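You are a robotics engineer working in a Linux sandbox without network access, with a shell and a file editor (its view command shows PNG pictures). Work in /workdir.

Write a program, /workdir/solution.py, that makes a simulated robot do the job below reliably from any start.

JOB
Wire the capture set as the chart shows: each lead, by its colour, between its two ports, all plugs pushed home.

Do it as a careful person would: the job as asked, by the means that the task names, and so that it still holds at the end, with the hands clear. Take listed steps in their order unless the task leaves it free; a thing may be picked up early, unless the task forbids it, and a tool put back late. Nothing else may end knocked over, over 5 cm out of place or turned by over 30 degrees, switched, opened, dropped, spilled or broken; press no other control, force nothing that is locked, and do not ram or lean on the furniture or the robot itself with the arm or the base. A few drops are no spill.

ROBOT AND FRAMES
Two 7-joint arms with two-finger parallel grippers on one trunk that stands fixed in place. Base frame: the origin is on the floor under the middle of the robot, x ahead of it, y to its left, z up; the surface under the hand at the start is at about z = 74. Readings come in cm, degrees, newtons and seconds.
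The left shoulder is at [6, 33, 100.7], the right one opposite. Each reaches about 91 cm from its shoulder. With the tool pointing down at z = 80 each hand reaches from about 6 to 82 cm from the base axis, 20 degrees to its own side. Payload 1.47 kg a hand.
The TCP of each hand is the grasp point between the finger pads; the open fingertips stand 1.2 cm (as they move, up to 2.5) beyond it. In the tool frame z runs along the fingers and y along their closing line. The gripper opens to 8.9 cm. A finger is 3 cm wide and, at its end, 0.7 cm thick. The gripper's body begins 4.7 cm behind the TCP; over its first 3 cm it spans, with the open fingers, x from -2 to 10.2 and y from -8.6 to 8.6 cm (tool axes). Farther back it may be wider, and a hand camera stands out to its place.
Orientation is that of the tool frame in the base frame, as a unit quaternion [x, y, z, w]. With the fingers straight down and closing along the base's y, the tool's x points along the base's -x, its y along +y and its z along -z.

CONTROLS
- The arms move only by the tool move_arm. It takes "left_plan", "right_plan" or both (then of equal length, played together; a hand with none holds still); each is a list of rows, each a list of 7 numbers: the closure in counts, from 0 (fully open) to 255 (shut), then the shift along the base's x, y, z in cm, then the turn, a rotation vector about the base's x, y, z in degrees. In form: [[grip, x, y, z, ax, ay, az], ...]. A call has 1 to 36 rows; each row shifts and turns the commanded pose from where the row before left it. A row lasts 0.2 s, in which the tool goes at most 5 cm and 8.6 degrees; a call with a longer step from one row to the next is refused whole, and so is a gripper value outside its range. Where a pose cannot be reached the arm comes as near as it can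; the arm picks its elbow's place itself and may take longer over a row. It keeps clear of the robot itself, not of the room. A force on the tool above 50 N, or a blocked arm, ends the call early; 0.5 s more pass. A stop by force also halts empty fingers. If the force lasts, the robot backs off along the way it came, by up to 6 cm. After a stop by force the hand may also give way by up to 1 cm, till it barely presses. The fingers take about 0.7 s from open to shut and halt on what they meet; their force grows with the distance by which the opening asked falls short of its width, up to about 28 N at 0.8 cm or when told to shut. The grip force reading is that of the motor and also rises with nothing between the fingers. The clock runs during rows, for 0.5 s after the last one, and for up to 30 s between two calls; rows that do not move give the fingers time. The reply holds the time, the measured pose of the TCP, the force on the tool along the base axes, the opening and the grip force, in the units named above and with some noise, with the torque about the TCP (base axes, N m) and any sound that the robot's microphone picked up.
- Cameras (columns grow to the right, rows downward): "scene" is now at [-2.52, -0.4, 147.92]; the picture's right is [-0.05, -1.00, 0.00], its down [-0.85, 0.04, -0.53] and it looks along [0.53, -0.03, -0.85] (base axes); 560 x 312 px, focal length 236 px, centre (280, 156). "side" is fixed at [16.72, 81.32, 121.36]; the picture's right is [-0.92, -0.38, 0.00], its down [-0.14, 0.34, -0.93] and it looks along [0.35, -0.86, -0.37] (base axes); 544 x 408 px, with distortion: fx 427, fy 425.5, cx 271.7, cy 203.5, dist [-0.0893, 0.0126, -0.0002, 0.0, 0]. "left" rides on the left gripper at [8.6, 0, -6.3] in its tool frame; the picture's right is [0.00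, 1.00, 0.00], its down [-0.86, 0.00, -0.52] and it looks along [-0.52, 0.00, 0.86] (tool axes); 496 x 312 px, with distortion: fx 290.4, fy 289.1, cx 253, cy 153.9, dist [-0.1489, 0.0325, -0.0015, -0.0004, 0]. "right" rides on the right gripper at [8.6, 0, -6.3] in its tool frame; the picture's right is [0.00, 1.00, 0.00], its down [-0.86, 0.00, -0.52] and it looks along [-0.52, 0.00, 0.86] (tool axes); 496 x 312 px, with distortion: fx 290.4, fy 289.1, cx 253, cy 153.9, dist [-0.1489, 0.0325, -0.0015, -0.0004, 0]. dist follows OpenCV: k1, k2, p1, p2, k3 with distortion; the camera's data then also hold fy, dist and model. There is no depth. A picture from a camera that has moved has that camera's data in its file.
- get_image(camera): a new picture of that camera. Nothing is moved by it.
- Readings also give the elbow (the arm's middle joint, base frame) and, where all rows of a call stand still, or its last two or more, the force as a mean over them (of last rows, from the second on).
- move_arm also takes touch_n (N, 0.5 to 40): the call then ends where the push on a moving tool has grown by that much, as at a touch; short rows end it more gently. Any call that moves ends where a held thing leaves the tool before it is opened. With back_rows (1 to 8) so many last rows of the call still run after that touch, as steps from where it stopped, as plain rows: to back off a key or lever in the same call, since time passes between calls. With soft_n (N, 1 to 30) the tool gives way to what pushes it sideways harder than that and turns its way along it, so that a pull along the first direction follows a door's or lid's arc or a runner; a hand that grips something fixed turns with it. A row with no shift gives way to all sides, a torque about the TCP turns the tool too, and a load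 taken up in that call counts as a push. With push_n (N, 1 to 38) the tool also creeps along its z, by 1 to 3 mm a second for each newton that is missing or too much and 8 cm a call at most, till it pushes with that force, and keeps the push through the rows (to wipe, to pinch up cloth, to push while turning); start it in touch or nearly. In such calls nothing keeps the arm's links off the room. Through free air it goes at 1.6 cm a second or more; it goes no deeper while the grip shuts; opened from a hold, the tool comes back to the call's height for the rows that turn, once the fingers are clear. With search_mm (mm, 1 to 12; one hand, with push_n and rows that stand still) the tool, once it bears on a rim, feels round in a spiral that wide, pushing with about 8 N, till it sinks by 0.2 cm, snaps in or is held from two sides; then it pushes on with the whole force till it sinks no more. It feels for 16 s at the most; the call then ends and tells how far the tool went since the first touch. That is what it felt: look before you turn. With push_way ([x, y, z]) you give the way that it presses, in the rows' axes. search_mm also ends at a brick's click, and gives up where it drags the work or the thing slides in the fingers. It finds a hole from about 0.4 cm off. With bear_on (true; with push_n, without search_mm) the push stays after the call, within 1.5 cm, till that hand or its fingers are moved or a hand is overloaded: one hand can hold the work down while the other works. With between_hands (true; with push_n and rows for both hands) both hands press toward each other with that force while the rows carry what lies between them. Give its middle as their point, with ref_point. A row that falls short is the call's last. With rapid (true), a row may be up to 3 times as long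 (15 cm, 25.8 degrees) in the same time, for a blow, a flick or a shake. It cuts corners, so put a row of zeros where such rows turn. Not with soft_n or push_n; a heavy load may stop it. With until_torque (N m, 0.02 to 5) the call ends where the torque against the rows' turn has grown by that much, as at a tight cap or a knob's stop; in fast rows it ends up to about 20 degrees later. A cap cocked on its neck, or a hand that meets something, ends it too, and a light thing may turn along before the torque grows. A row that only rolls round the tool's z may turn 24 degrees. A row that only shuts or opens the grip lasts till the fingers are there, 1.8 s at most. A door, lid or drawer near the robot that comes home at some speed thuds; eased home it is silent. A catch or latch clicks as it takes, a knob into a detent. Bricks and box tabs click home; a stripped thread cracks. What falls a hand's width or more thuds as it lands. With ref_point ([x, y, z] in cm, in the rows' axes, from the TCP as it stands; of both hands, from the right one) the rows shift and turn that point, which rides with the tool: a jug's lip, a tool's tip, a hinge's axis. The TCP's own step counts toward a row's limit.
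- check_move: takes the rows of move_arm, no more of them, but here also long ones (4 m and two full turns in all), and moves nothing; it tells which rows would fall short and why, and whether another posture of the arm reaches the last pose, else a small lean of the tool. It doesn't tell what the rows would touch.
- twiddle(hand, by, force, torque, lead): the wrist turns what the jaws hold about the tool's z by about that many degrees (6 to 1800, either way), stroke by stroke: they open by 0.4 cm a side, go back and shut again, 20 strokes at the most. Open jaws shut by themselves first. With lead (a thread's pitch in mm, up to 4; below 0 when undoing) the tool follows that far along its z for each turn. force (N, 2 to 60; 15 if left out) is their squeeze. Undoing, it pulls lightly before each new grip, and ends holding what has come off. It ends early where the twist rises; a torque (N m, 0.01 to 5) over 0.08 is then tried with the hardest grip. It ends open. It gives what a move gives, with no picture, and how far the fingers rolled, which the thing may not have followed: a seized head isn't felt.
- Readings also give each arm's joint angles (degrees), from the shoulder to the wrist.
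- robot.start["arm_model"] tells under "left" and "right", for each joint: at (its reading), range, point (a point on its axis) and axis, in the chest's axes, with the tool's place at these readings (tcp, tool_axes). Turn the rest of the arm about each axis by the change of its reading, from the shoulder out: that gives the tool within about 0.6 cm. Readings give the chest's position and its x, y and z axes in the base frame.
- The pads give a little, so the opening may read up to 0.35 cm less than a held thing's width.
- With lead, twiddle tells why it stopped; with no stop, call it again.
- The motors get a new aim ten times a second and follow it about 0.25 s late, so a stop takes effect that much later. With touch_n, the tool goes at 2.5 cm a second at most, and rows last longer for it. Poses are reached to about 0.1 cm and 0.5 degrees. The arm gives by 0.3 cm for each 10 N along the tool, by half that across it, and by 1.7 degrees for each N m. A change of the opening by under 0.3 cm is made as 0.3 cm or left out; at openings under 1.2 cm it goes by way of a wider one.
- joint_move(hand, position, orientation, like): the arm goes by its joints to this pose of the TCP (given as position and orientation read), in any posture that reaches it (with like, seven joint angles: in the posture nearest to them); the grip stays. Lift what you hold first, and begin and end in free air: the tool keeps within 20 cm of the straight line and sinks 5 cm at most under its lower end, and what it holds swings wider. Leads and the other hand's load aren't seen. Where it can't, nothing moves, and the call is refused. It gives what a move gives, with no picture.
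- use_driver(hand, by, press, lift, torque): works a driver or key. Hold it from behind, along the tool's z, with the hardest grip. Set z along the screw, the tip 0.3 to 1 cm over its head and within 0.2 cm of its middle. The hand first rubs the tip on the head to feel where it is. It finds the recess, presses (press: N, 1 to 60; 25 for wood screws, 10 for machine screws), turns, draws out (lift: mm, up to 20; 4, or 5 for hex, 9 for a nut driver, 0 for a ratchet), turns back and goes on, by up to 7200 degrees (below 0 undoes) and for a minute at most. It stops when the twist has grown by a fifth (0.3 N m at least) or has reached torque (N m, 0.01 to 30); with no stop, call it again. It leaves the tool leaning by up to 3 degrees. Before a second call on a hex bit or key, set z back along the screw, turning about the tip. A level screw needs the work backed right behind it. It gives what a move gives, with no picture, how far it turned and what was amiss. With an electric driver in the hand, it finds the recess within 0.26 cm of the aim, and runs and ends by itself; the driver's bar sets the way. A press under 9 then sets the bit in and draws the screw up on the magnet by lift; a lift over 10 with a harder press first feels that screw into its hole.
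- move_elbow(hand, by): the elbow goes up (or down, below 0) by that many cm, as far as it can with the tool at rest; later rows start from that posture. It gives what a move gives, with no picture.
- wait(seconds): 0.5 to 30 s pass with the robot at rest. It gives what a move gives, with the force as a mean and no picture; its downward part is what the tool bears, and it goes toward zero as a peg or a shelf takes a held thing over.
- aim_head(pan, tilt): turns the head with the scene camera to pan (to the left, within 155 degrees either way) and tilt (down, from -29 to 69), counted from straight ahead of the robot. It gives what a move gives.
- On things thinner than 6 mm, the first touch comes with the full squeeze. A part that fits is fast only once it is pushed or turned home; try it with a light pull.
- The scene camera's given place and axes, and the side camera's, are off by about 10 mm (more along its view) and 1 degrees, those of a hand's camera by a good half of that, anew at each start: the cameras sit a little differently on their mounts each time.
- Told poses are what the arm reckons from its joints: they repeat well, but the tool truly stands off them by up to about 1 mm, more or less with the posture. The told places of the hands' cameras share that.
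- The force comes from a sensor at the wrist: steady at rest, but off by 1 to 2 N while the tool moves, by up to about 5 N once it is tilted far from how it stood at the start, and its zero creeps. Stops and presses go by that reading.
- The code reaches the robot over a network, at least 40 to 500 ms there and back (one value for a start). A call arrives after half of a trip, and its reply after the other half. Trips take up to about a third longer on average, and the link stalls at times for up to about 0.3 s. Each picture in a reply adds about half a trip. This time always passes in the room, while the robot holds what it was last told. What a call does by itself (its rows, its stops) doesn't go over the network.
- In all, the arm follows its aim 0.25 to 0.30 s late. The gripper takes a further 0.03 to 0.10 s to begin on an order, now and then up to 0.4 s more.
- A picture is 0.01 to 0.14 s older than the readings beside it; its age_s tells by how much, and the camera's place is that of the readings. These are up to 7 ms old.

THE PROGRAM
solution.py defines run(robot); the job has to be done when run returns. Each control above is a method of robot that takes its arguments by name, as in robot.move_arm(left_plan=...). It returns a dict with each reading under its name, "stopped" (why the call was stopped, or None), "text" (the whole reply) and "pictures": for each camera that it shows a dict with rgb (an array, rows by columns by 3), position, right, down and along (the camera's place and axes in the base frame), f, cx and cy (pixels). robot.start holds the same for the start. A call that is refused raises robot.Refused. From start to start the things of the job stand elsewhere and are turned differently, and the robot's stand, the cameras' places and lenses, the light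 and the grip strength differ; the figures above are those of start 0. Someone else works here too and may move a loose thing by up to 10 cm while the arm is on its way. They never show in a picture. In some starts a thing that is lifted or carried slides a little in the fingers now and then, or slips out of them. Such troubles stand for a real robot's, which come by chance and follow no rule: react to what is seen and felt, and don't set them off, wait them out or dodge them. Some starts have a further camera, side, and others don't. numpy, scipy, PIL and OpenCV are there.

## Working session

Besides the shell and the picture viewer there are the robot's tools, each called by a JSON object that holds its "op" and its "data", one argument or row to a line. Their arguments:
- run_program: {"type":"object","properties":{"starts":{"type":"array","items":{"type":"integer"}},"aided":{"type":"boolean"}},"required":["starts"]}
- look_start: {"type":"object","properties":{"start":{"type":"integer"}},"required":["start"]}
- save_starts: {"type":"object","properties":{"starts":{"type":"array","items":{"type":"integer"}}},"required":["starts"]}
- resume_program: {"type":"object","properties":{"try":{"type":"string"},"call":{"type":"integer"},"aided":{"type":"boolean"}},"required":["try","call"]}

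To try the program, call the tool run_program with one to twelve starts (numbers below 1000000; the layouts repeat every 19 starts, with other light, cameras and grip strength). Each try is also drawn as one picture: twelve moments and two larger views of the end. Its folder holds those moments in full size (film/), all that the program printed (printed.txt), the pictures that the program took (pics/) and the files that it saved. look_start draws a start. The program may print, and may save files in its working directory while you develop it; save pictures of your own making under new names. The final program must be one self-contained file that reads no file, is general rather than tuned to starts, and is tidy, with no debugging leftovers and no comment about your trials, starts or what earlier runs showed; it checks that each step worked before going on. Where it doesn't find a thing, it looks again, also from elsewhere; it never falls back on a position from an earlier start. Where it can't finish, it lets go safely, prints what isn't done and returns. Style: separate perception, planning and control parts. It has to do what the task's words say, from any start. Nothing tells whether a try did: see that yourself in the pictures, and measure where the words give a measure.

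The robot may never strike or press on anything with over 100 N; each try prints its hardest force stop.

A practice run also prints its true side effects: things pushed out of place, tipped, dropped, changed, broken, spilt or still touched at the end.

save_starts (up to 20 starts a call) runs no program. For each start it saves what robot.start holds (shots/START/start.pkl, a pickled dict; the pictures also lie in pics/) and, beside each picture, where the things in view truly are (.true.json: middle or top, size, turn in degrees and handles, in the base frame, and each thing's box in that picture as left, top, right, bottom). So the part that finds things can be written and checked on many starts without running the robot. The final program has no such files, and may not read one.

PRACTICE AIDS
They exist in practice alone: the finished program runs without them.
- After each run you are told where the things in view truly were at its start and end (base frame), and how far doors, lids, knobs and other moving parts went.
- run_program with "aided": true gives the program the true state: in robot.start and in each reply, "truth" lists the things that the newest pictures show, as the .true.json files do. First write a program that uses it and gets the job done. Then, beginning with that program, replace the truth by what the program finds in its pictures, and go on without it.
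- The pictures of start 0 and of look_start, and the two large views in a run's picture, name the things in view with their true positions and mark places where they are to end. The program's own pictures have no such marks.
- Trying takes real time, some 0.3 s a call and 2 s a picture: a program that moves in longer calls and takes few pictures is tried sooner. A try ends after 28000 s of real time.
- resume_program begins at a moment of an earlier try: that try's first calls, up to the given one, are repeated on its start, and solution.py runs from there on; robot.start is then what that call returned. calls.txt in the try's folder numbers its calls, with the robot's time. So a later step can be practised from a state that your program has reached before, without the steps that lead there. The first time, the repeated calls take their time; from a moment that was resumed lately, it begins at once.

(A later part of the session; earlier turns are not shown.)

```bash
cd /workdir; cut -c1-230 runs/010_start1/notes.txt | head -90
```

```text
  46   64.6 face 55.03 table 73.90 z 77.20 y [ 28.41  23.66  17.56  13.36   9.16   4.96  -4.24 -14.44]
  50   67.9 survey o:[[45, -2, 24], [43, 2, 24]] b:[[45, -14, 24], [43, -9, 24]] y:[[30, 54, -162], [35, 42, -138]] g:[[47, 8, 18], [45, 13, 12]]
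  50   67.9 7.24 254 ((3, 19), (0, 11), (0, -2), (1, 10), (1, -2), (2, 7), (2, -2), (3, 4), (3, -2))
  50   67.9 == CARRY green -> [ 31.53 -47.44] 90
  58   88.5 pinch right Pinch(point=array([28.37,  6.22, 74.2 ]), inward=np.float64(14.844167952339632), quarter=90, gap=2.2, off_middle=0.0, cost=np.float64(-0.14513671123103206)) 75.16
  62   94.4 down [-0.01 -0.03  0.07]
  64   96.6 gap 0.32
  75  121.2 survey o:[[45, -2, 24], [43, 2, 24]] b:[[42, -9, 30], [45, -13, 30]] y:[[30, 54, -162], [35, 42, -138]] g:[[26, -30, 90], [36, -30, 96]]
  75  121.2 6.24 104 ((0, 11), (0, -2), (1, 10), (1, -2), (2, 7), (2, -2), (3, 4), (3, -2))
  75  121.2 == CARRY orange -> [27.03  9.56] 0.0
  78  127.4 pinch right Pinch(point=array([27.65, -6.95, 74.2 ]), inward=np.float64(20.15926730526553), quarter=90, gap=2.2, off_middle=0.0, cost=np.float64(-0.16601549282273612)) -20.16
  82  133.7 down [0.   0.02 0.06]
  84  135.9 gap 0.29
  95  157.6 survey o:[[44, 14, -6], [44, 6, 0]] b:[[42, -9, 30], [45, -13, 30]] y:[[30, 54, -162], [35, 42, -138]] g:[[26, -30, 90], [36, -30, 96]]
  95  157.6 5.14 86 ((0, -2), (1, 10), (1, -2), (2, 7), (2, -2), (3, 4), (3, -2))
  95  157.6 == PLUG orange [43.7 14.4] -6 -> 28.4
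 100  170.1 fit left [43.94 14.29 74.45] -4.01 0.14 [ 0.24 -0.11  0.  ]
 103  174.4 gap 1.73
 103  174.4 truth [([43.95, 14.23, 74.5], -4.0, 90), ([44.75, 5.41, 74.5], -1.0, 90)]
 107  184.0 push [0.14 0.01 0.12] snap [0.89, -0.01, 0.21] stopped in row 3 (left hand): it sank and bears again, or is held from two sides; the commanded pose is now the measured one
 111  187.6 seat [-0.09  0.01  0.  ] 0.22 0.02
 111  187.6 home True [([53.45, 28.4, 77.3], 0.0, 87), ([45.27, 6.19, 74.5], -59.0, 90)]
 117  197.7 survey o:[[45, 6, -60], [55, 30, 0]] b:[[45, -14, 24], [43, -9, 30]] y:[[30, 54, -162], [35, 42, -138]] g:[[26, -30, 90], [36, -30, 96]]
 117  197.7 == PLUG orange [45.07  6.47] -60 -> 17.6
 122  210.6 fit right [45.21  6.27 74.45] -58.60 0.03 [ 0.14 -0.2   0.  ]
 125  214.9 gap 1.68
 125  214.9 truth [([53.45, 28.4, 77.3], 0.0, 87), ([45.27, 6.19, 74.5], -59.0, 90)]
 129  231.6 push [0.2  0.01 0.24] None [1.0, -0.05, 0.35] stopped in row 3 (right hand): it sank and bears again, or is held from two sides; the commanded pose is now the measured one
 133  235.2 seat [-0.32 -0.01  0.  ] 0.03 0.03
 133  235.2 home True [([53.45, 28.4, 77.3], 0.0, 88), ([53.25, 17.5, 77.3], 0.0, 87)]
 139  244.2 survey b:[[43, -9, 24], [45, -13, 30]] y:[[30, 54, -162], [35, 42, -138]] g:[[26, -30, 90], [36, -30, 96]]
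 139  244.2 4.33 83 ((0, 10), (0, -2), (1, 7), (1, -2), (2, 4), (2, -2))
 139  244.2 == CARRY blue -> [27.03  7.56] 0.0
 143  256.8 pinch left Pinch(point=array([ 27.49, -19.48,  74.2 ]), inward=np.float64(21.802757080366533), quarter=90, gap=2.2, off_middle=0.0, cost=np.float64(-0.13327314815381508)) -21.80
 147  263.2 down [-0.03 -0.09  0.06]
 149  265.2 gap 0.29
 160  288.6 survey b:[[45, 3, 0], [44, 12, 0]] y:[[30, 54, -162], [35, 42, -144]] g:[[26, -30, 90], [36, -30, 96]]
 160  288.6 3.24 52 ((0, -2), (1, 7), (1, -2), (2, 4), (2, -2))
 160  288.6 == PLUG blue [44.2 12.2] 0 -> 23.7
 164  297.9 fit left [44.26 12.   74.5 ] -2.85 0.01 [ 0.06 -0.2   0.  ]
 167  302.3 gap 2.11
 167  302.3 truth [([44.15, 11.92, 74.6], -3.0, 90), ([44.55, 3.38, 74.6], 2.0, 90)]
 171  312.8 push [ 0.19 -0.02  0.14] snap [0.85, -0.04, 0.15] stopped in row 3 (left hand): it sank and bears again, or is held from two sides; the commanded pose is now the measured one
 175  316.4 seat [ 0.04 -0.01  0.  ] 0.16 0.01
 175  316.4 home True [([53.45, 23.6, 77.3], 0.0, 86), ([45.12, 3.85, 74.6], -52.0, 90)]
 181  326.2 survey b:[[45, 4, -54], [55, 25, 6]] y:[[30, 54, -162], [35, 42, -144]] g:[[26, -30, 90], [36, -30, 96]]
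 181  326.2 == PLUG blue [45.1  3.9] -54 -> 13.4
 186  337.2 fit right [45.17  3.82 74.5 ] -52.30 0.01 [ 0.07 -0.08  0.  ]
 189  341.5 gap 2.11
 189  341.5 truth [([53.45, 23.6, 77.3], 0.0, 86), ([45.12, 3.85, 74.6], -52.0, 90)]
 193  361.7 push [ 0.73 -0.02  0.32] None [1.43, -0.1, 0.36] stopped in row 3 (right hand): it sank and bears again, or is held from two sides; the commanded pose is now the measured one
 197  365.3 seat [-0.21 -0.02  0.  ] -0.23 0.01
 197  365.3 home True [([53.45, 23.6, 77.3], 0.0, 87), ([53.25, 13.3, 77.3], 0.0, 87)]
 203  374.3 survey y:[[30, 54, -162], [35, 42, -144]] g:[[26, -30, 90], [36, -30, 96]]
 203  374.3 2.95 32 ((0, 7), (0, -2), (1, 4), (1, -2))
 203  374.3 == CARRY yellow -> [27.03  1.56] 0.0
 207  384.6 pinch left Pinch(point=array([44.89, 50.13, 74.2 ]), inward=np.float64(-221.36005488706195), quarter=-90, gap=1.4, off_middle=5.0, cost=np.float64(23.988761874278055)) 221.36
 211  390.7 down [0.09 0.05 0.26]
 213  392.9 gap 0.00
 213  392.9 !! Setback: the fingers did not get the yellow cable alone
 221  405.1 survey y:[[30, 54, -162], [35, 42, -144]] g:[[26, -30, 90], [36, -30, 96]]
 221  405.1 3.75 49 ((0, 7), (0, -2), (1, 4), (1, -2))
 221  405.1 == CARRY yellow -> [27.03  1.56] 0.0
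 228  422.9 pinch left Pinch(point=array([47.12, 52.7 , 74.2 ]), inward=np.float64(-77.98294768616222), quarter=90, gap=1.4, off_middle=3.0, cost=np.float64(33.19765615784849)) -282.02
 232  428.9 down [-0.03  0.03  0.28]
 234  431.3 gap 0.00
 234  431.3 !! Setback: the fingers did not get the yellow cable alone
 242  440.5 survey y:[[30, 54, -162], [35, 42, -144]] g:[[26, -30, 90], [36, -30, 96]]
 242  440.5 4.55 49 ((0, 7), (0, -2), (1, 4), (1, -2))
 242  440.5 == CARRY yellow -> [27.03  1.56] 0.0
 249  454.1 !! Setback: no steady place to take the cable
 255  463.4 survey y:[[30, 54, -162], [35, 42, -66]] g:[[26, -30, 90], [36, -30, 90]]
 255  463.4 5.35 49 ((0, 7), (0, -2), (1, 4), (1, -2))
 255  463.4 == CARRY yellow -> [27.03  1.56] 0.0
 258  470.4 pinch left Pinch(point=array([40.35, 50.25, 74.2 ]), inward=np.float64(-54.89765739678211), quarter=-90, gap=1.4, off_middle=8.5, cost=np.float64(30.263121952420022)) 54.90
 262  475.9 down [ 0.1  -0.02  0.39]
 264  478.3 gap 0.00
 264  478.3 !! Setback: the fingers did not get the yellow cable alone
 272  487.7 survey y:[[35, 42, -66], [35, 54, 60]] g:[[26, -30, 90], [36, -30, 96]]
 272  487.7 6.15 49 ((0, 7), (0, -2), (1, 4), (1, -2))
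 272  487.7 == CARRY yellow -> [27.03  1.56] 0.0
 275  496.5 pinch left Pinch(point=array([47.76, 54.61, 74.2 ]), inward=np.float64(192.40763603547992), quarter=-90, gap=1.4, off_middle=0.5, cost=np.float64(30.26870380011903)) 167.59
 279  503.1 down [0.04 0.   0.26]
 281  505.1 gap 0.00
 281  505.1 !! Setback: the fingers did not get the yellow cable alone
 289  516.4 survey y:[[35, 42, -66], [35, 54, 60]] g:[[26, -30, 90], [36, -30, 90]]
 289  516.4 6.95 49 ((0, 7), (0, -2), (1, 4), (1, -2))
 289  516.4 == CARRY yellow -> [27.03  1.56] 0.0
 296  534.5 !! Setback: no steady place to take the cable
 302  542.6 survey y:[[30, 54, -162], [35, 42, -66]] g:[[26, -30, 90], [36, -30, 90]]
```

```bash
cd /workdir; cut -c1-200 runs/010_start8/notes.txt | grep -v "survey" | head -70; echo; cut -c1-200 runs/010_start11/notes.txt | grep -v "survey\|truth\|fit" | head -70
```

```text
  51   74.9 face 50.09 table 73.92 z 77.22 y [ 18.4   13.6    7.5    3.3   -0.85  -5.05 -14.25 -24.5 ]
  55   78.6 6.69 364 ((3, 13), (0, -2), (1, 9), (1, -2), (2, 6), (2, -2), (3, 4), (3, -2))
  55   78.6 == CARRY green -> [ 29.59 -24.5 ] -90
  58   87.5 pinch right Pinch(point=array([21.85,  8.44, 74.22]), inward=np.float64(-10.150554943259863), quarter=-90, gap=2.2, off_middle=0.0, cost=np.float64(-0.16124714319271558)) -79.85
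  62   95.9 down [0.03 0.1  0.08]
  64   98.2 gap 0.33
  75  123.3 11.05 1123 ((0, -2), (1, 6), (1, -2), (2, 6), (2, -2), (3, 4), (3, -2))
  75  123.3 == PLUG orange [43.1 -3.8] -36 -> 18.4
  79  133.0 fit right [43.28 -4.45 74.47] -38.36 0.31 [ 0.18 -0.65  0.  ]
  79  133.0 !! Setback: the orange plug has been moved
  87  144.6 11.29 1131 ((3, 9), (0, 11), (1, 6), (1, -2), (0, 6), (0, -2), (2, 6), (2, -2), (3, 4), (3, -2))
  87  144.6 == CARRY green -> [ 29.59 -24.5 ] -90
  90  155.6 pinch right Pinch(point=array([ 29.53, -24.19,  74.22]), inward=np.float64(-88.5925422531329), quarter=90, gap=2.2, off_middle=0.0, cost=np.float64(-0.32207938578378403)) -1.41
  94  162.6 down [0.03 0.13 0.08]
  96  164.7 gap 0.30
 107  189.1 10.50 882 ((0, -2), (1, 6), (1, -2), (2, 6), (2, -2), (3, 4), (3, -2))
 107  189.1 == PLUG orange [43.2 -3.8] -30 -> 18.4
 111  199.1 fit right [43.31 -4.32 74.47] -32.09 0.32 [ 0.11 -0.52  0.  ]
 111  199.1 !! Setback: the orange plug has been moved
 119  210.8 11.29 1152 ((3, 9), (0, 11), (1, 6), (1, -2), (0, 6), (0, -2), (2, 6), (2, -2), (3, 4), (3, -2))
 119  210.8 == CARRY green -> [ 29.59 -24.5 ] -90
 122  221.8 pinch right Pinch(point=array([ 29.63, -24.09,  74.22]), inward=np.float64(-92.10013229274058), quarter=90, gap=2.2, off_middle=0.0, cost=np.float64(-0.32495789437784095)) 2.10
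 126  228.7 down [0.03 0.03 0.06]
 128  230.8 gap 0.30
 139  255.3 11.29 1141 ((3, 9), (0, 11), (1, 6), (1, -2), (0, 6), (0, -2), (2, 6), (2, -2), (3, 4), (3, -2))
 139  255.3 == CARRY green -> [ 29.59 -24.5 ] -90
 142  265.7 pinch right Pinch(point=array([ 29.72, -24.19,  74.22]), inward=np.float64(-92.86190866536506), quarter=90, gap=2.2, off_middle=0.0, cost=np.float64(-0.3259414089398016)) 2.86
 146  272.8 down [0.04 0.03 0.05]
 148  274.9 gap 0.33
 159  299.2 11.29 1142 ((3, 9), (0, 11), (1, 6), (1, -2), (0, 6), (0, -2), (2, 6), (2, -2), (3, 4), (3, -2))
 159  299.2 == CARRY green -> [ 29.59 -24.5 ] -90
 162  309.4 pinch right Pinch(point=array([ 29.69, -24.14,  74.22]), inward=np.float64(-90.73948678676508), quarter=90, gap=2.2, off_middle=0.0, cost=np.float64(-0.32352452485724426)) 0.74
 166  316.5 down [0.14 0.04 0.06]
 168  318.6 gap 0.33
 179  342.8 11.29 1121 ((3, 9), (0, 11), (1, 6), (1, -2), (0, 6), (0, -2), (2, 6), (2, -2), (3, 4), (3, -2))
 179  342.8 == CARRY green -> [ 29.59 -24.5 ] -90
 182  353.2 pinch right Pinch(point=array([ 29.57, -24.26,  74.22]), inward=np.float64(-90.6803164535558), quarter=90, gap=2.2, off_middle=0.0, cost=np.float64(-0.32465844619695683)) 0.68
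 186  360.1 down [0.05 0.07 0.05]
 188  362.3 gap 0.33
 199  386.6 11.29 1142 ((3, 9), (0, 11), (1, 6), (1, -2), (0, 6), (0, -2), (2, 6), (2, -2), (3, 4), (3, -2))
 199  386.6 == CARRY green -> [ 29.59 -24.5 ] -90
 202  396.6 pinch right Pinch(point=array([ 29.71, -24.16,  74.22]), inward=np.float64(-92.56600572692558), quarter=90, gap=2.2, off_middle=0.0, cost=np.float64(-0.3193001273824483)) 2.57
 206  403.6 down [0.01 0.03 0.07]
 208  405.7 gap 0.33
 219  430.1 10.90 1074 ((0, -2), (1, 6), (1, -2), (2, 6), (2, -2), (3, 4), (3, -2))
 219  430.1 == PLUG orange [43.  -3.6] -30 -> 18.4
 223  439.8 fit right [43.28 -4.37 74.47] -32.90 0.33 [ 0.28 -0.77  0.  ]
 223  439.8 !! Setback: the orange plug has been moved
 231  451.7 11.29 1120 ((3, 9), (0, 11), (1, 6), (1, -2), (0, 6), (0, -2), (2, 6), (2, -2), (3, 4), (3, -2))
 231  451.7 == CARRY green -> [ 29.59 -24.5 ] -90
 234  462.9 pinch right Pinch(point=array([ 29.62, -24.21,  74.22]), inward=np.float64(-91.89868973443585), quarter=90, gap=2.2, off_middle=0.0, cost=np.float64(-0.32654564336128256)) 1.90
 238  469.9 down [ 0.04 -0.03  0.07]
 240  472.1 gap 0.33
 251  496.4 11.29 1141 ((3, 9), (0, 11), (1, 6), (1, -2), (0, 6), (0, -2), (2, 6), (2, -2), (3, 4), (3, -2))
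 251  496.4 == CARRY green -> [ 29.59 -24.5 ] -90
 254  506.9 pinch right Pinch(point=array([ 29.69, -24.19,  74.22]), inward=np.float64(-91.68481742404887), quarter=90, gap=2.2, off_middle=0.0, cost=np.float64(-0.3232155011406683)) 1.68
 258  514.1 down [-0.03  0.04  0.05]
 260  516.2 gap 0.33
 271  540.5 11.29 1141 ((3, 9), (0, 11), (1, 6), (1, -2), (0, 6), (0, -2), (2, 6), (2, -2), (3, 4), (3, -2))
 271  540.5 == CARRY green -> [ 29.59 -24.5 ] -90
 274  551.1 pinch right Pinch(point=array([ 29.76, -24.25,  74.22]), inward=np.float64(-93.21571433744408), quarter=90, gap=2.2, off_middle=0.0, cost=np.float64(-0.3316767995631894)) 3.22
 278  558.0 down [0.03 0.06 0.04]
 280  560.1 gap 0.33
 291  584.4 11.29 1120 ((3, 9), (0, 11), (1, 6), (1, -2), (0, 6), (0, -2), (2, 6), (2, -2), (3, 4), (3, -2))
 291  584.4 == CARRY green -> [ 29.59 -24.5 ] -90
 294  594.7 pinch right Pinch(point=array([ 29.75, -24.16,  74.22]), inward=np.float64(-91.39744295780136), quarter=90, gap=2.2, off_middle=0.0, cost=np.float64(-0.32776134109388355)) 1.40
 298  601.5 down [-0.03  0.04  0.08]
 300  603.6 gap 0.33
 311  628.1 11.29 1141 ((3, 9), (0, 11), (1, 6), (1, -2), (0, 6), (0, -2), (2, 6), (2, -2), (3, 4), (3, -2))
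 311  628.1 == CARRY green -> [ 29.59 -24.5 ] -90

  46   66.4 face 60.02 table 73.86 z 77.11 y [ 13.4   8.6   2.5  -1.7  -5.9 -10.1 -19.3 -29.5]
  50   70.1 9.79 1023 ((3, 14), (0, -2), (1, 8), (1, -2), (2, 7), (2, -2), (3, 4), (3, -2))
  50   70.1 == CARRY green -> [ 36.52 -36.5 ] -90
  53   79.4 pinch right Pinch(point=array([53.58, -5.33, 74.16]), inward=np.float64(-198.1013389066723), quarter=90, gap=2.2, off_middle=0.0, cost=np.float64(-0.10222492472297168)) -251.90
  57   85.5 down [ 0.01 -0.02  0.09]
  59   87.8 gap 0.27
  70  117.6 6.74 210 ((0, -2), (1, 8), (1, -2), (2, 7), (2, -2), (3, 4), (3, -2))
  70  117.6 == PLUG orange [48.4 -9.2] -24 -> 13.4
  77  130.6 gap 1.72
  81  144.2 push [0.21 0.04 0.28] snap [0.95, 0.0, 0.31] stopped in row 3 (right hand): it sank and bears again, or is held from two sides; the commanded pose is now the measured one
  85  148.5 seat [-0.06 -0.01  0.  ] 0.10 0.03
  85  148.5 home True [([58.45, 13.4, 77.3], 0.0, 86), ([46.99, -11.16, 74.5], -76.0, 90)]
  91  157.9 == PLUG orange [ 47.  -11.2] -78 -> 2.5
  98  170.5 gap 1.68
 102  182.5 push [0.33 0.05 0.24] snap [1.0, 0.01, 0.33] stopped in row 3 (right hand): it sank and bears again, or is held from two sides; the commanded pose is now the measured one
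 106  186.2 seat [0.   0.03 0.  ] 0.17 0.04
 106  186.2 home True [([58.45, 13.4, 77.3], 0.0, 87), ([58.45, 2.5, 77.3], 0.0, 86)]
 112  195.5 5.10 190 ((0, 8), (0, -2), (1, 7), (1, -2), (2, 4), (2, -2))
 112  195.5 == CARRY blue -> [ 32.02 -11.5 ] 0.0
 115  204.2 pinch right Pinch(point=array([ 35.72, -27.53,  74.16]), inward=np.float64(-5.847414770166139), quarter=-90, gap=2.2, off_middle=0.0, cost=np.float64(-0.1498590143526409)) 5.85
 119  211.2 down [0.06 0.07 0.11]
 121  213.2 gap 0.27
 132  237.1 4.16 24 ((0, -2), (1, 7), (1, -2), (2, 4), (2, -2))
 132  237.1 == PLUG blue [49.4 -7.8] -6 -> 8.6
 139  250.8 gap 2.07
 143  263.9 push [0.12 0.08 0.09] snap [0.83, 0.0, 0.14] stopped in row 3 (right hand): it sank and bears again, or is held from two sides; the commanded pose is now the measured one
 147  267.9 seat [0.01 0.04 0.  ] -0.04 0.00
 147  267.9 home True [([58.45, 8.6, 77.3], 0.0, 87), ([49.8, -15.3, 74.6], -64.0, 90)]
 153  277.1 == PLUG blue [ 49.8 -15.4] -66 -> -1.7
 160  289.6 gap 2.11
 164  302.7 push [0.23 0.01 0.18] snap [0.84, -0.03, 0.17] stopped in row 3 (right hand): it sank and bears again, or is held from two sides; the commanded pose is now the measured one
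 168  306.4 seat [0.09 0.04 0.  ] -0.04 0.02
 168  306.4 home True [([58.45, 8.6, 77.3], 0.0, 88), ([58.45, -1.7, 77.3], 0.0, 86)]
 174  315.8 2.95 22 ((0, 7), (0, -2), (1, 4), (1, -2))
 174  315.8 == CARRY yellow -> [ 32.02 -13.5 ] 0.0
 182  329.9 pinch left Pinch(point=array([50.11, 35.25, 74.16]), inward=np.float64(-223.16870608045767), quarter=-90, gap=1.4, off_middle=5.0, cost=np.float64(24.48502213230081)) 223.17
 184  333.0 !! Setback: the arm cannot follow the whole carry
 192  344.6 3.75 33 ((0, 7), (0, -2), (1, 4), (1, -2))
 192  344.6 == CARRY yellow -> [ 32.02 -13.5 ] 0.0
 195  353.7 pinch left Pinch(point=array([52.39, 36.65, 74.16]), inward=np.float64(-210.56532808864478), quarter=-90, gap=1.4, off_middle=2.0, cost=np.float64(20.294132260869407)) 210.57
 199  360.0 down [0.   0.03 0.29]
 201  362.5 gap 0.00
 201  362.5 !! Setback: the fingers did not get the yellow cable alone
 209  374.3 4.55 33 ((0, 7), (0, -2), (1, 4), (1, -2))
 209  374.3 == CARRY yellow -> [ 32.02 -13.5 ] 0.0
 212  383.1 pinch left Pinch(point=array([52.15, 36.15, 74.16]), inward=np.float64(-223.14846447754132), quarter=-90, gap=1.4, off_middle=3.5, cost=np.float64(24.869169421870048)) 223.15
 216  389.9 down [0.08 0.01 0.31]
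 218  392.1 gap 0.00
 218  392.1 !! Setback: the fingers did not get the yellow cable alone
 226  404.2 5.35 33 ((0, 7), (0, -2), (1, 4), (1, -2))
 226  404.2 == CARRY yellow -> [ 32.02 -13.5 ] 0.0
 229  412.7 pinch left Pinch(point=array([52.93, 38.58, 74.16]), inward=np.float64(-184.90815835727128), quarter=-90, gap=1.4, off_middle=1.0, cost=np.float64(30.106171911391215)) 184.91
 233  417.7 down [-0.07  0.06  2.07]
 235  419.8 gap 0.00
 235  419.8 !! Setback: the fingers did not get the yellow cable alone
 243  431.2 6.15 33 ((0, 7), (0, -2), (1, 4), (1, -2))
 243  431.2 == CARRY yellow -> [ 32.02 -13.5 ] 0.0
 246  441.8 pinch left Pinch(point=array([52.62, 38.27, 74.16]), inward=np.float64(-183.33546146344042), quarter=-90, gap=1.4, off_middle=1.0, cost=np.float64(31.47456693298418)) 183.34
 250  448.2 down [0.05 0.02 0.32]
 252  450.6 gap 0.00
 252  450.6 !! Setback: the fingers did not get the yellow cable alone
 260  462.1 6.95 33 ((0, 7), (0, -2), (1, 4), (1, -2))
 260  462.1 == CARRY yellow -> [ 32.02 -13.5 ] 0.0
 263  472.8 pinch left Pinch(point=array([52.61, 38.24, 74.16]), inward=np.float64(-181.90305436312318), quarter=-90, gap=1.4, off_middle=1.0, cost=np.float64(30.82705550832454)) 181.90
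 267  479.0 down [ 0.03 -0.06  0.29]
 269  481.4 gap 0.00
 269  481.4 !! Setback: the fingers did not get the yellow cable alone
 277  493.1 7.75 33 ((0, 7), (0, -2), (1, 4), (1, -2))
 277  493.1 == CARRY yellow -> [ 32.02 -13.5 ] 0.0
 280  502.7 pinch left Pinch(point=array([52.22, 36.2 , 74.16]), inward=np.float64(-222.9597793896329), quarter=-90, gap=1.4, off_middle=3.0, cost=np.float64(27.626672594875362)) 222.96
```

```bash
cd /workdir && wc -l src/* && cat src/a_head.py src/b_camera.py
```

```text
   98 src/a_head.py
  161 src/b_camera.py
  107 src/c_ports.py
  259 src/d_leads.py
  317 src/e_plan.py
  177 src/f_arm.py
  276 src/g_job.py
 1395 total
"""Wire the capture set as its chart shows.

The robot finds the ports and reads the chart, lays the leads out so that none is in another's
way, and then takes each plug to its port and pushes it home. Units: cm, degrees, newtons.
"""
import collections
import functools
import heapq
import itertools
from dataclasses import dataclass

import cv2
import numpy as np
from scipy import ndimage
from scipy.optimize import least_squares
from scipy.sparse import csr_matrix
from scipy.sparse.csgraph import dijkstra
from scipy.spatial import ConvexHull, cKDTree
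from scipy.spatial.transform import Rotation

# ======================================================================================
# What is known of the kit and of the robot
# ======================================================================================


@dataclass(frozen=True)
class Kind:
    """A sort of plug: the size of its moulded body, the length of its metal tip, its port's shape."""
    length: float
    width: float
    height: float
    tip: float
    round_port: bool


KINDS = {
    "orange": Kind(3.0, 1.7, 1.1, 0.9, False),
    "blue": Kind(3.0, 2.1, 1.2, 0.9, False),
    "yellow": Kind(3.0, 2.1, 1.2, 0.9, False),
    "green": Kind(3.0, 1.2, 1.2, 1.4, True),
}
BOOT_LENGTH = 0.9
CABLE_RADIUS = 0.18
CABLE_LENGTH = 34.5
CABLE_STEP = 0.25
NOMINAL_TABLE = 74.0

SIDES = {"left": 1, "right": -1}
SHOULDER = np.array([6.0, 33.0, 100.7])
WRIST_BEHIND_TCP = 24.7
WRIST_REACH = (25.0, 69.5)
FULLY_OPEN = 8.87
FINGER_HALF_WIDTH = 1.55
FINGER_THICKNESS = 0.7
FINGERTIP = 2.53
UP = np.array([0.0, 0.0, 1.0])
CAMERA_ORIGIN = np.array([8.63, 0.0, -6.35])
CAMERA_AXES = np.array([[0.0, 1.0, 0.0], [-0.8558, 0.0, -0.5173], [-0.5173, 0.0, 0.8558]])


def heading(yaw):
    """The level unit vector at this angle from the base's x."""
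    return np.array([np.cos(np.radians(yaw)), np.sin(np.radians(yaw)), 0.0])


def bearing(vector):
    return float(np.degrees(np.arctan2(vector[1], vector[0])))


def wrap(angle):
    return (angle + 180) % 360 - 180


def unit(vectors):
    return vectors / np.maximum(np.linalg.norm(vectors, axis=-1, keepdims=True), 1e-9)


def placed(points, origin, yaw):
    """Points given in a thing's own axes, for the thing at this origin and heading."""
    return origin + np.asarray(points, float) @ np.array([heading(yaw), heading(yaw + 90), UP])


def patch(xs, ys, step=0.2):
    """Points that fill a level rectangle."""
    x, y = np.meshgrid(*(np.linspace(low, high, int(round((high - low) / step)) + 1) for low, high in (xs, ys)))
    return np.c_[x.ravel(), y.ravel(), np.zeros(x.size)]


def evenly_spaced(points, step):
    along = np.r_[0, np.cumsum(np.linalg.norm(np.diff(points, axis=0), axis=1))]
    return np.stack([np.interp(np.arange(0, along[-1] + 1e-6, step), along, column) for column in points.T], 1)


def tool_rotation(yaw, pitch=0.0):
    """Fingers down and closing along y, then leaned forward by pitch and turned by yaw."""
    return Rotation.from_euler("yz", [-pitch, yaw], degrees=True) * Rotation.from_quat([0, 1, 0, 0])


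# ======================================================================================
# Perception: cameras
# ======================================================================================


class Lens:
    """A camera at a place: maps points to pixels and pixels to rays."""

    def __init__(self, picture, origin, axes):
        self.origin, self.axes = origin, axes
        self.focal = np.array([picture["f"], picture.get("fy", picture["f"])], float)
        self.centre = np.array([picture["cx"], picture["cy"]], float)
        self.distortion = np.array(picture.get("dist", np.zeros(5)), float)

    def project(self, points):
        local = (np.asarray(points, float) - self.origin) @ self.axes.T
        depth = np.maximum(local[..., 2], 1e-3)
        x, y = local[..., 0] / depth, local[..., 1] / depth
        r2 = np.minimum(x * x + y * y, 2.0)
        k1, k2, p1, p2, k3 = self.distortion
        radial = 1 + r2 * (k1 + r2 * (k2 + r2 * k3))
        u = x * radial + 2 * p1 * x * y + p2 * (r2 + 2 * x * x)
        v = y * radial + p1 * (r2 + 2 * y * y) + 2 * p2 * x * y
        return np.stack([u, v], -1) * self.focal + self.centre

    def rays(self, pixels):
        seen = ((np.asarray(pixels, float) - self.centre) / self.focal).reshape(-1, 1, 2)
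        ideal = cv2.undistortPoints(seen, np.eye(3), self.distortion).reshape(-1, 2)
        return unit(np.c_[ideal, np.ones(len(ideal))] @ self.axes)


def told_place(picture):
    return np.array(picture["position"], float), np.array([picture[k] for k in ("right", "down", "along")], float)


def remounted(origin, axes, error):
    """A camera's place after a mount error: a shift and a turn, both in the camera's axes."""
    return origin + error[:3] @ axes, Rotation.from_rotvec(error[3:], degrees=True).as_matrix().T @ axes


def read_pixels(image, pixels):
    return ndimage.map_coordinates(image, [pixels[..., 1], pixels[..., 0]], order=1)


def finger_outline(shut):
    """Points on the fingers' outline as the hand camera sees it, in tool axes, with the edge's
    direction and the direction out of the finger at each."""
    edges = [((1.605, 0.33, 0.0), (1.605, 0.57, 0.0), (0, 0, 1), 4),
             ((1.605, 0.69, -0.2), (1.61, 0.69, -0.85), (0, 1, 0), 6),
             ((0.805, 1.39, -1.31), (0.82, 1.39, -2.91), (0, 1, 0), 8)]
    if shut:
        edges += [((0.8, 0.9, -0.91), (0.8, 1.2, -0.91), (0, 0, 1), 4)]
        tip = np.array([0, -0.087, 2.24])
    else:
        edges += [((1.06, 0, 0.115), (-0.94, 0, 0.1), (0, -1, 0), 8),
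                  ((-1.47, 0, -0.43), (-1.46, 0, -2.03), (0, -1, 0), 8)]
        tip = np.array([0.01, FULLY_OPEN / 2 + 0.038, 1.035])
    points = np.vstack([np.linspace(a, b, n) + tip for a, b, _, n in edges])
    along = np.vstack([np.tile(np.subtract(b, a), (n, 1)) for a, b, _, n in edges])
    outward = np.vstack([np.tile(way, (n, 1)) for _, _, way, n in edges])
    return [np.vstack([part, part * [1, -1, 1]]) for part in (points, along, outward)]


def nearest_edge(image, pixels, normals, reach):
    """Where the image brightens most steeply along each normal."""
    steps = np.arange(-reach, reach + 0.01, 0.25)
    slope = np.gradient(read_pixels(image, pixels[:, None] + steps[:, None] * normals[:, None]), axis=1)
    near_peak = np.abs(steps - steps[slope.argmax(1)][:, None]) < 2.5
    weight = np.clip(slope - slope.max(1, keepdims=True) / 2, 0, None) * near_peak + 1e-9
    return pixels + normals * ((weight * steps).sum(1) / weight.sum(1))[:, None]


def find_mount_error(open_picture, shut_picture):
    """How a hand camera sits off its told place, from the outline of its own fingers; None where
    the outline was not found."""
    pictures, outlines = (open_picture, shut_picture), (finger_outline(shut=False), finger_outline(shut=True))
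    images = [cv2.GaussianBlur(p["rgb"].max(2).astype(float), (0, 0), 0.8) for p in pictures]

    def drawn(guess):
        lens = Lens(open_picture, *remounted(CAMERA_ORIGIN, CAMERA_AXES, guess[:6]))
        for points, along, outward in outlines:
            pixels = lens.project(points)
            normals = unit(lens.project(points + 0.01 * along) - pixels)[:, ::-1] * [1, -1]
            normals *= np.sign(((lens.project(points + 0.01 * outward) - pixels) * normals).sum(1))[:, None]
            yield pixels + guess[6] * normals, normals

    shifts = np.mgrid[-50:51:2, -50:51:2].reshape(2, -1).T[:, None]

    def best_shift(depth):
        contrast = 0
        for image, (pixels, normals) in zip(images, drawn(np.array([0, 0, depth, 0, 0, 0, 0]))):
            outer, inner = (np.log(10 + read_pixels(image, pixels + shifts + k * normals)) for k in (3, -3))
            contrast = contrast + np.clip(outer - inner, 0, 0.5).sum(1)
        sideways = -shifts[contrast.argmax(), 0] * (np.linalg.norm(CAMERA_ORIGIN) - depth) / open_picture["f"]
        return contrast.max(), [*sideways, depth, 0, 0, 0, 0]

    guess = np.array(max(best_shift(depth) for depth in np.arange(-1.5, 1.6, 0.25))[1])
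    for reach in (10, 8, 6, 3, 3):
        edges = [(nearest_edge(image, pixels, normals, reach), normals)
                 for image, (pixels, normals) in zip(images, drawn(guess))]

        def misses(trial):
            offsets = [((pixels - edge) * normals).sum(1) for (pixels, _), (edge, normals) in zip(drawn(trial), edges)]
            return np.concatenate(offsets + [trial * [0.2, 0.2, 0.2, 0.3, 0.3, 0.3, reach / 10]])

        fit = least_squares(misses, guess, loss="cauchy", f_scale=reach / 12)
        guess = fit.x
    return guess[:6] if np.median(np.abs(fit.fun)) < 0.4 else None


def chroma(rgb):
    """Two colour ratios that do not change with brightness."""
    level = np.log(cv2.GaussianBlur(rgb.astype(np.float32), (0, 0), 0.6) + 6)
    return np.dstack([level[..., 0] - level[..., 1], level[..., 1] - level[..., 2]])


def bench_colour(picture, point):
    """The chroma of the bench top around a point on it."""
    pixels = Lens(picture, *told_place(picture)).project(point + patch((-5, 8), (-20, 20), 0.3))
    return np.array([np.median(read_pixels(layer, pixels)) for layer in np.moveaxis(chroma(picture["rgb"]), 2, 0)])


def past_the_fingers(first, second):
    """One picture out of two from the same place, in which the dark fingers hide different parts."""
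    brighter = cv2.blur(first["rgb"].max(2), (3, 3)) > cv2.blur(second["rgb"].max(2), (3, 3))
    return {**first, "rgb": np.where(brighter[..., None], first["rgb"], second["rgb"])}


LEAD_TINTS = {  # lowest and highest hue, faintest and full strength, all counted from the bench top's colour
    "orange": (4, 52, 0.2, 0.5),
    "yellow": (72, 110, 0.24, 0.75),
    "green": (125, 190, 0.22, 0.8),
    "blue": (222, 265, 0.5, 1.05),
}


class View(Lens):
    """A picture, taken from its true place. For each pixel, shares tells how much of it has each
    lead's colour, and bare whether it shows the bench top."""

    def __init__(self, picture, mount_error, bench_chroma):
        super().__init__(picture, *remounted(*told_place(picture), mount_error))
        self.rgb = picture["rgb"]
        self.level = np.log(self.rgb.mean(2, dtype=np.float32) + 10)
        tint = chroma(self.rgb) - bench_chroma
        strength = np.linalg.norm(tint, axis=2)
        hue = np.degrees(np.arctan2(tint[..., 1], tint[..., 0])) % 360
        lit = self.rgb.max(2) > 0.35 * np.percentile(self.rgb.max(2), 70)
        red = ndimage.binary_dilation((tint[..., 0] > 0.68) & ((hue < 18) | (hue > 300)), iterations=3)
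        self.bare = (strength < 0.2) * 1.0
        self.shares = {colour: np.minimum(strength / full, 1) * (lit & ~red & (strength > faint) & (hue > low) & (hue < high))
                       for colour, (low, high, faint, full) in LEAD_TINTS.items()}

    def sample(self, image, points):
        return read_pixels(image, self.project(points))

    def sees(self, points, margin=4):
        pixels = self.project(points)
        return ((pixels > margin) & (pixels < np.array(self.rgb.shape[1::-1]) - 1 - margin)).all(-1)
```

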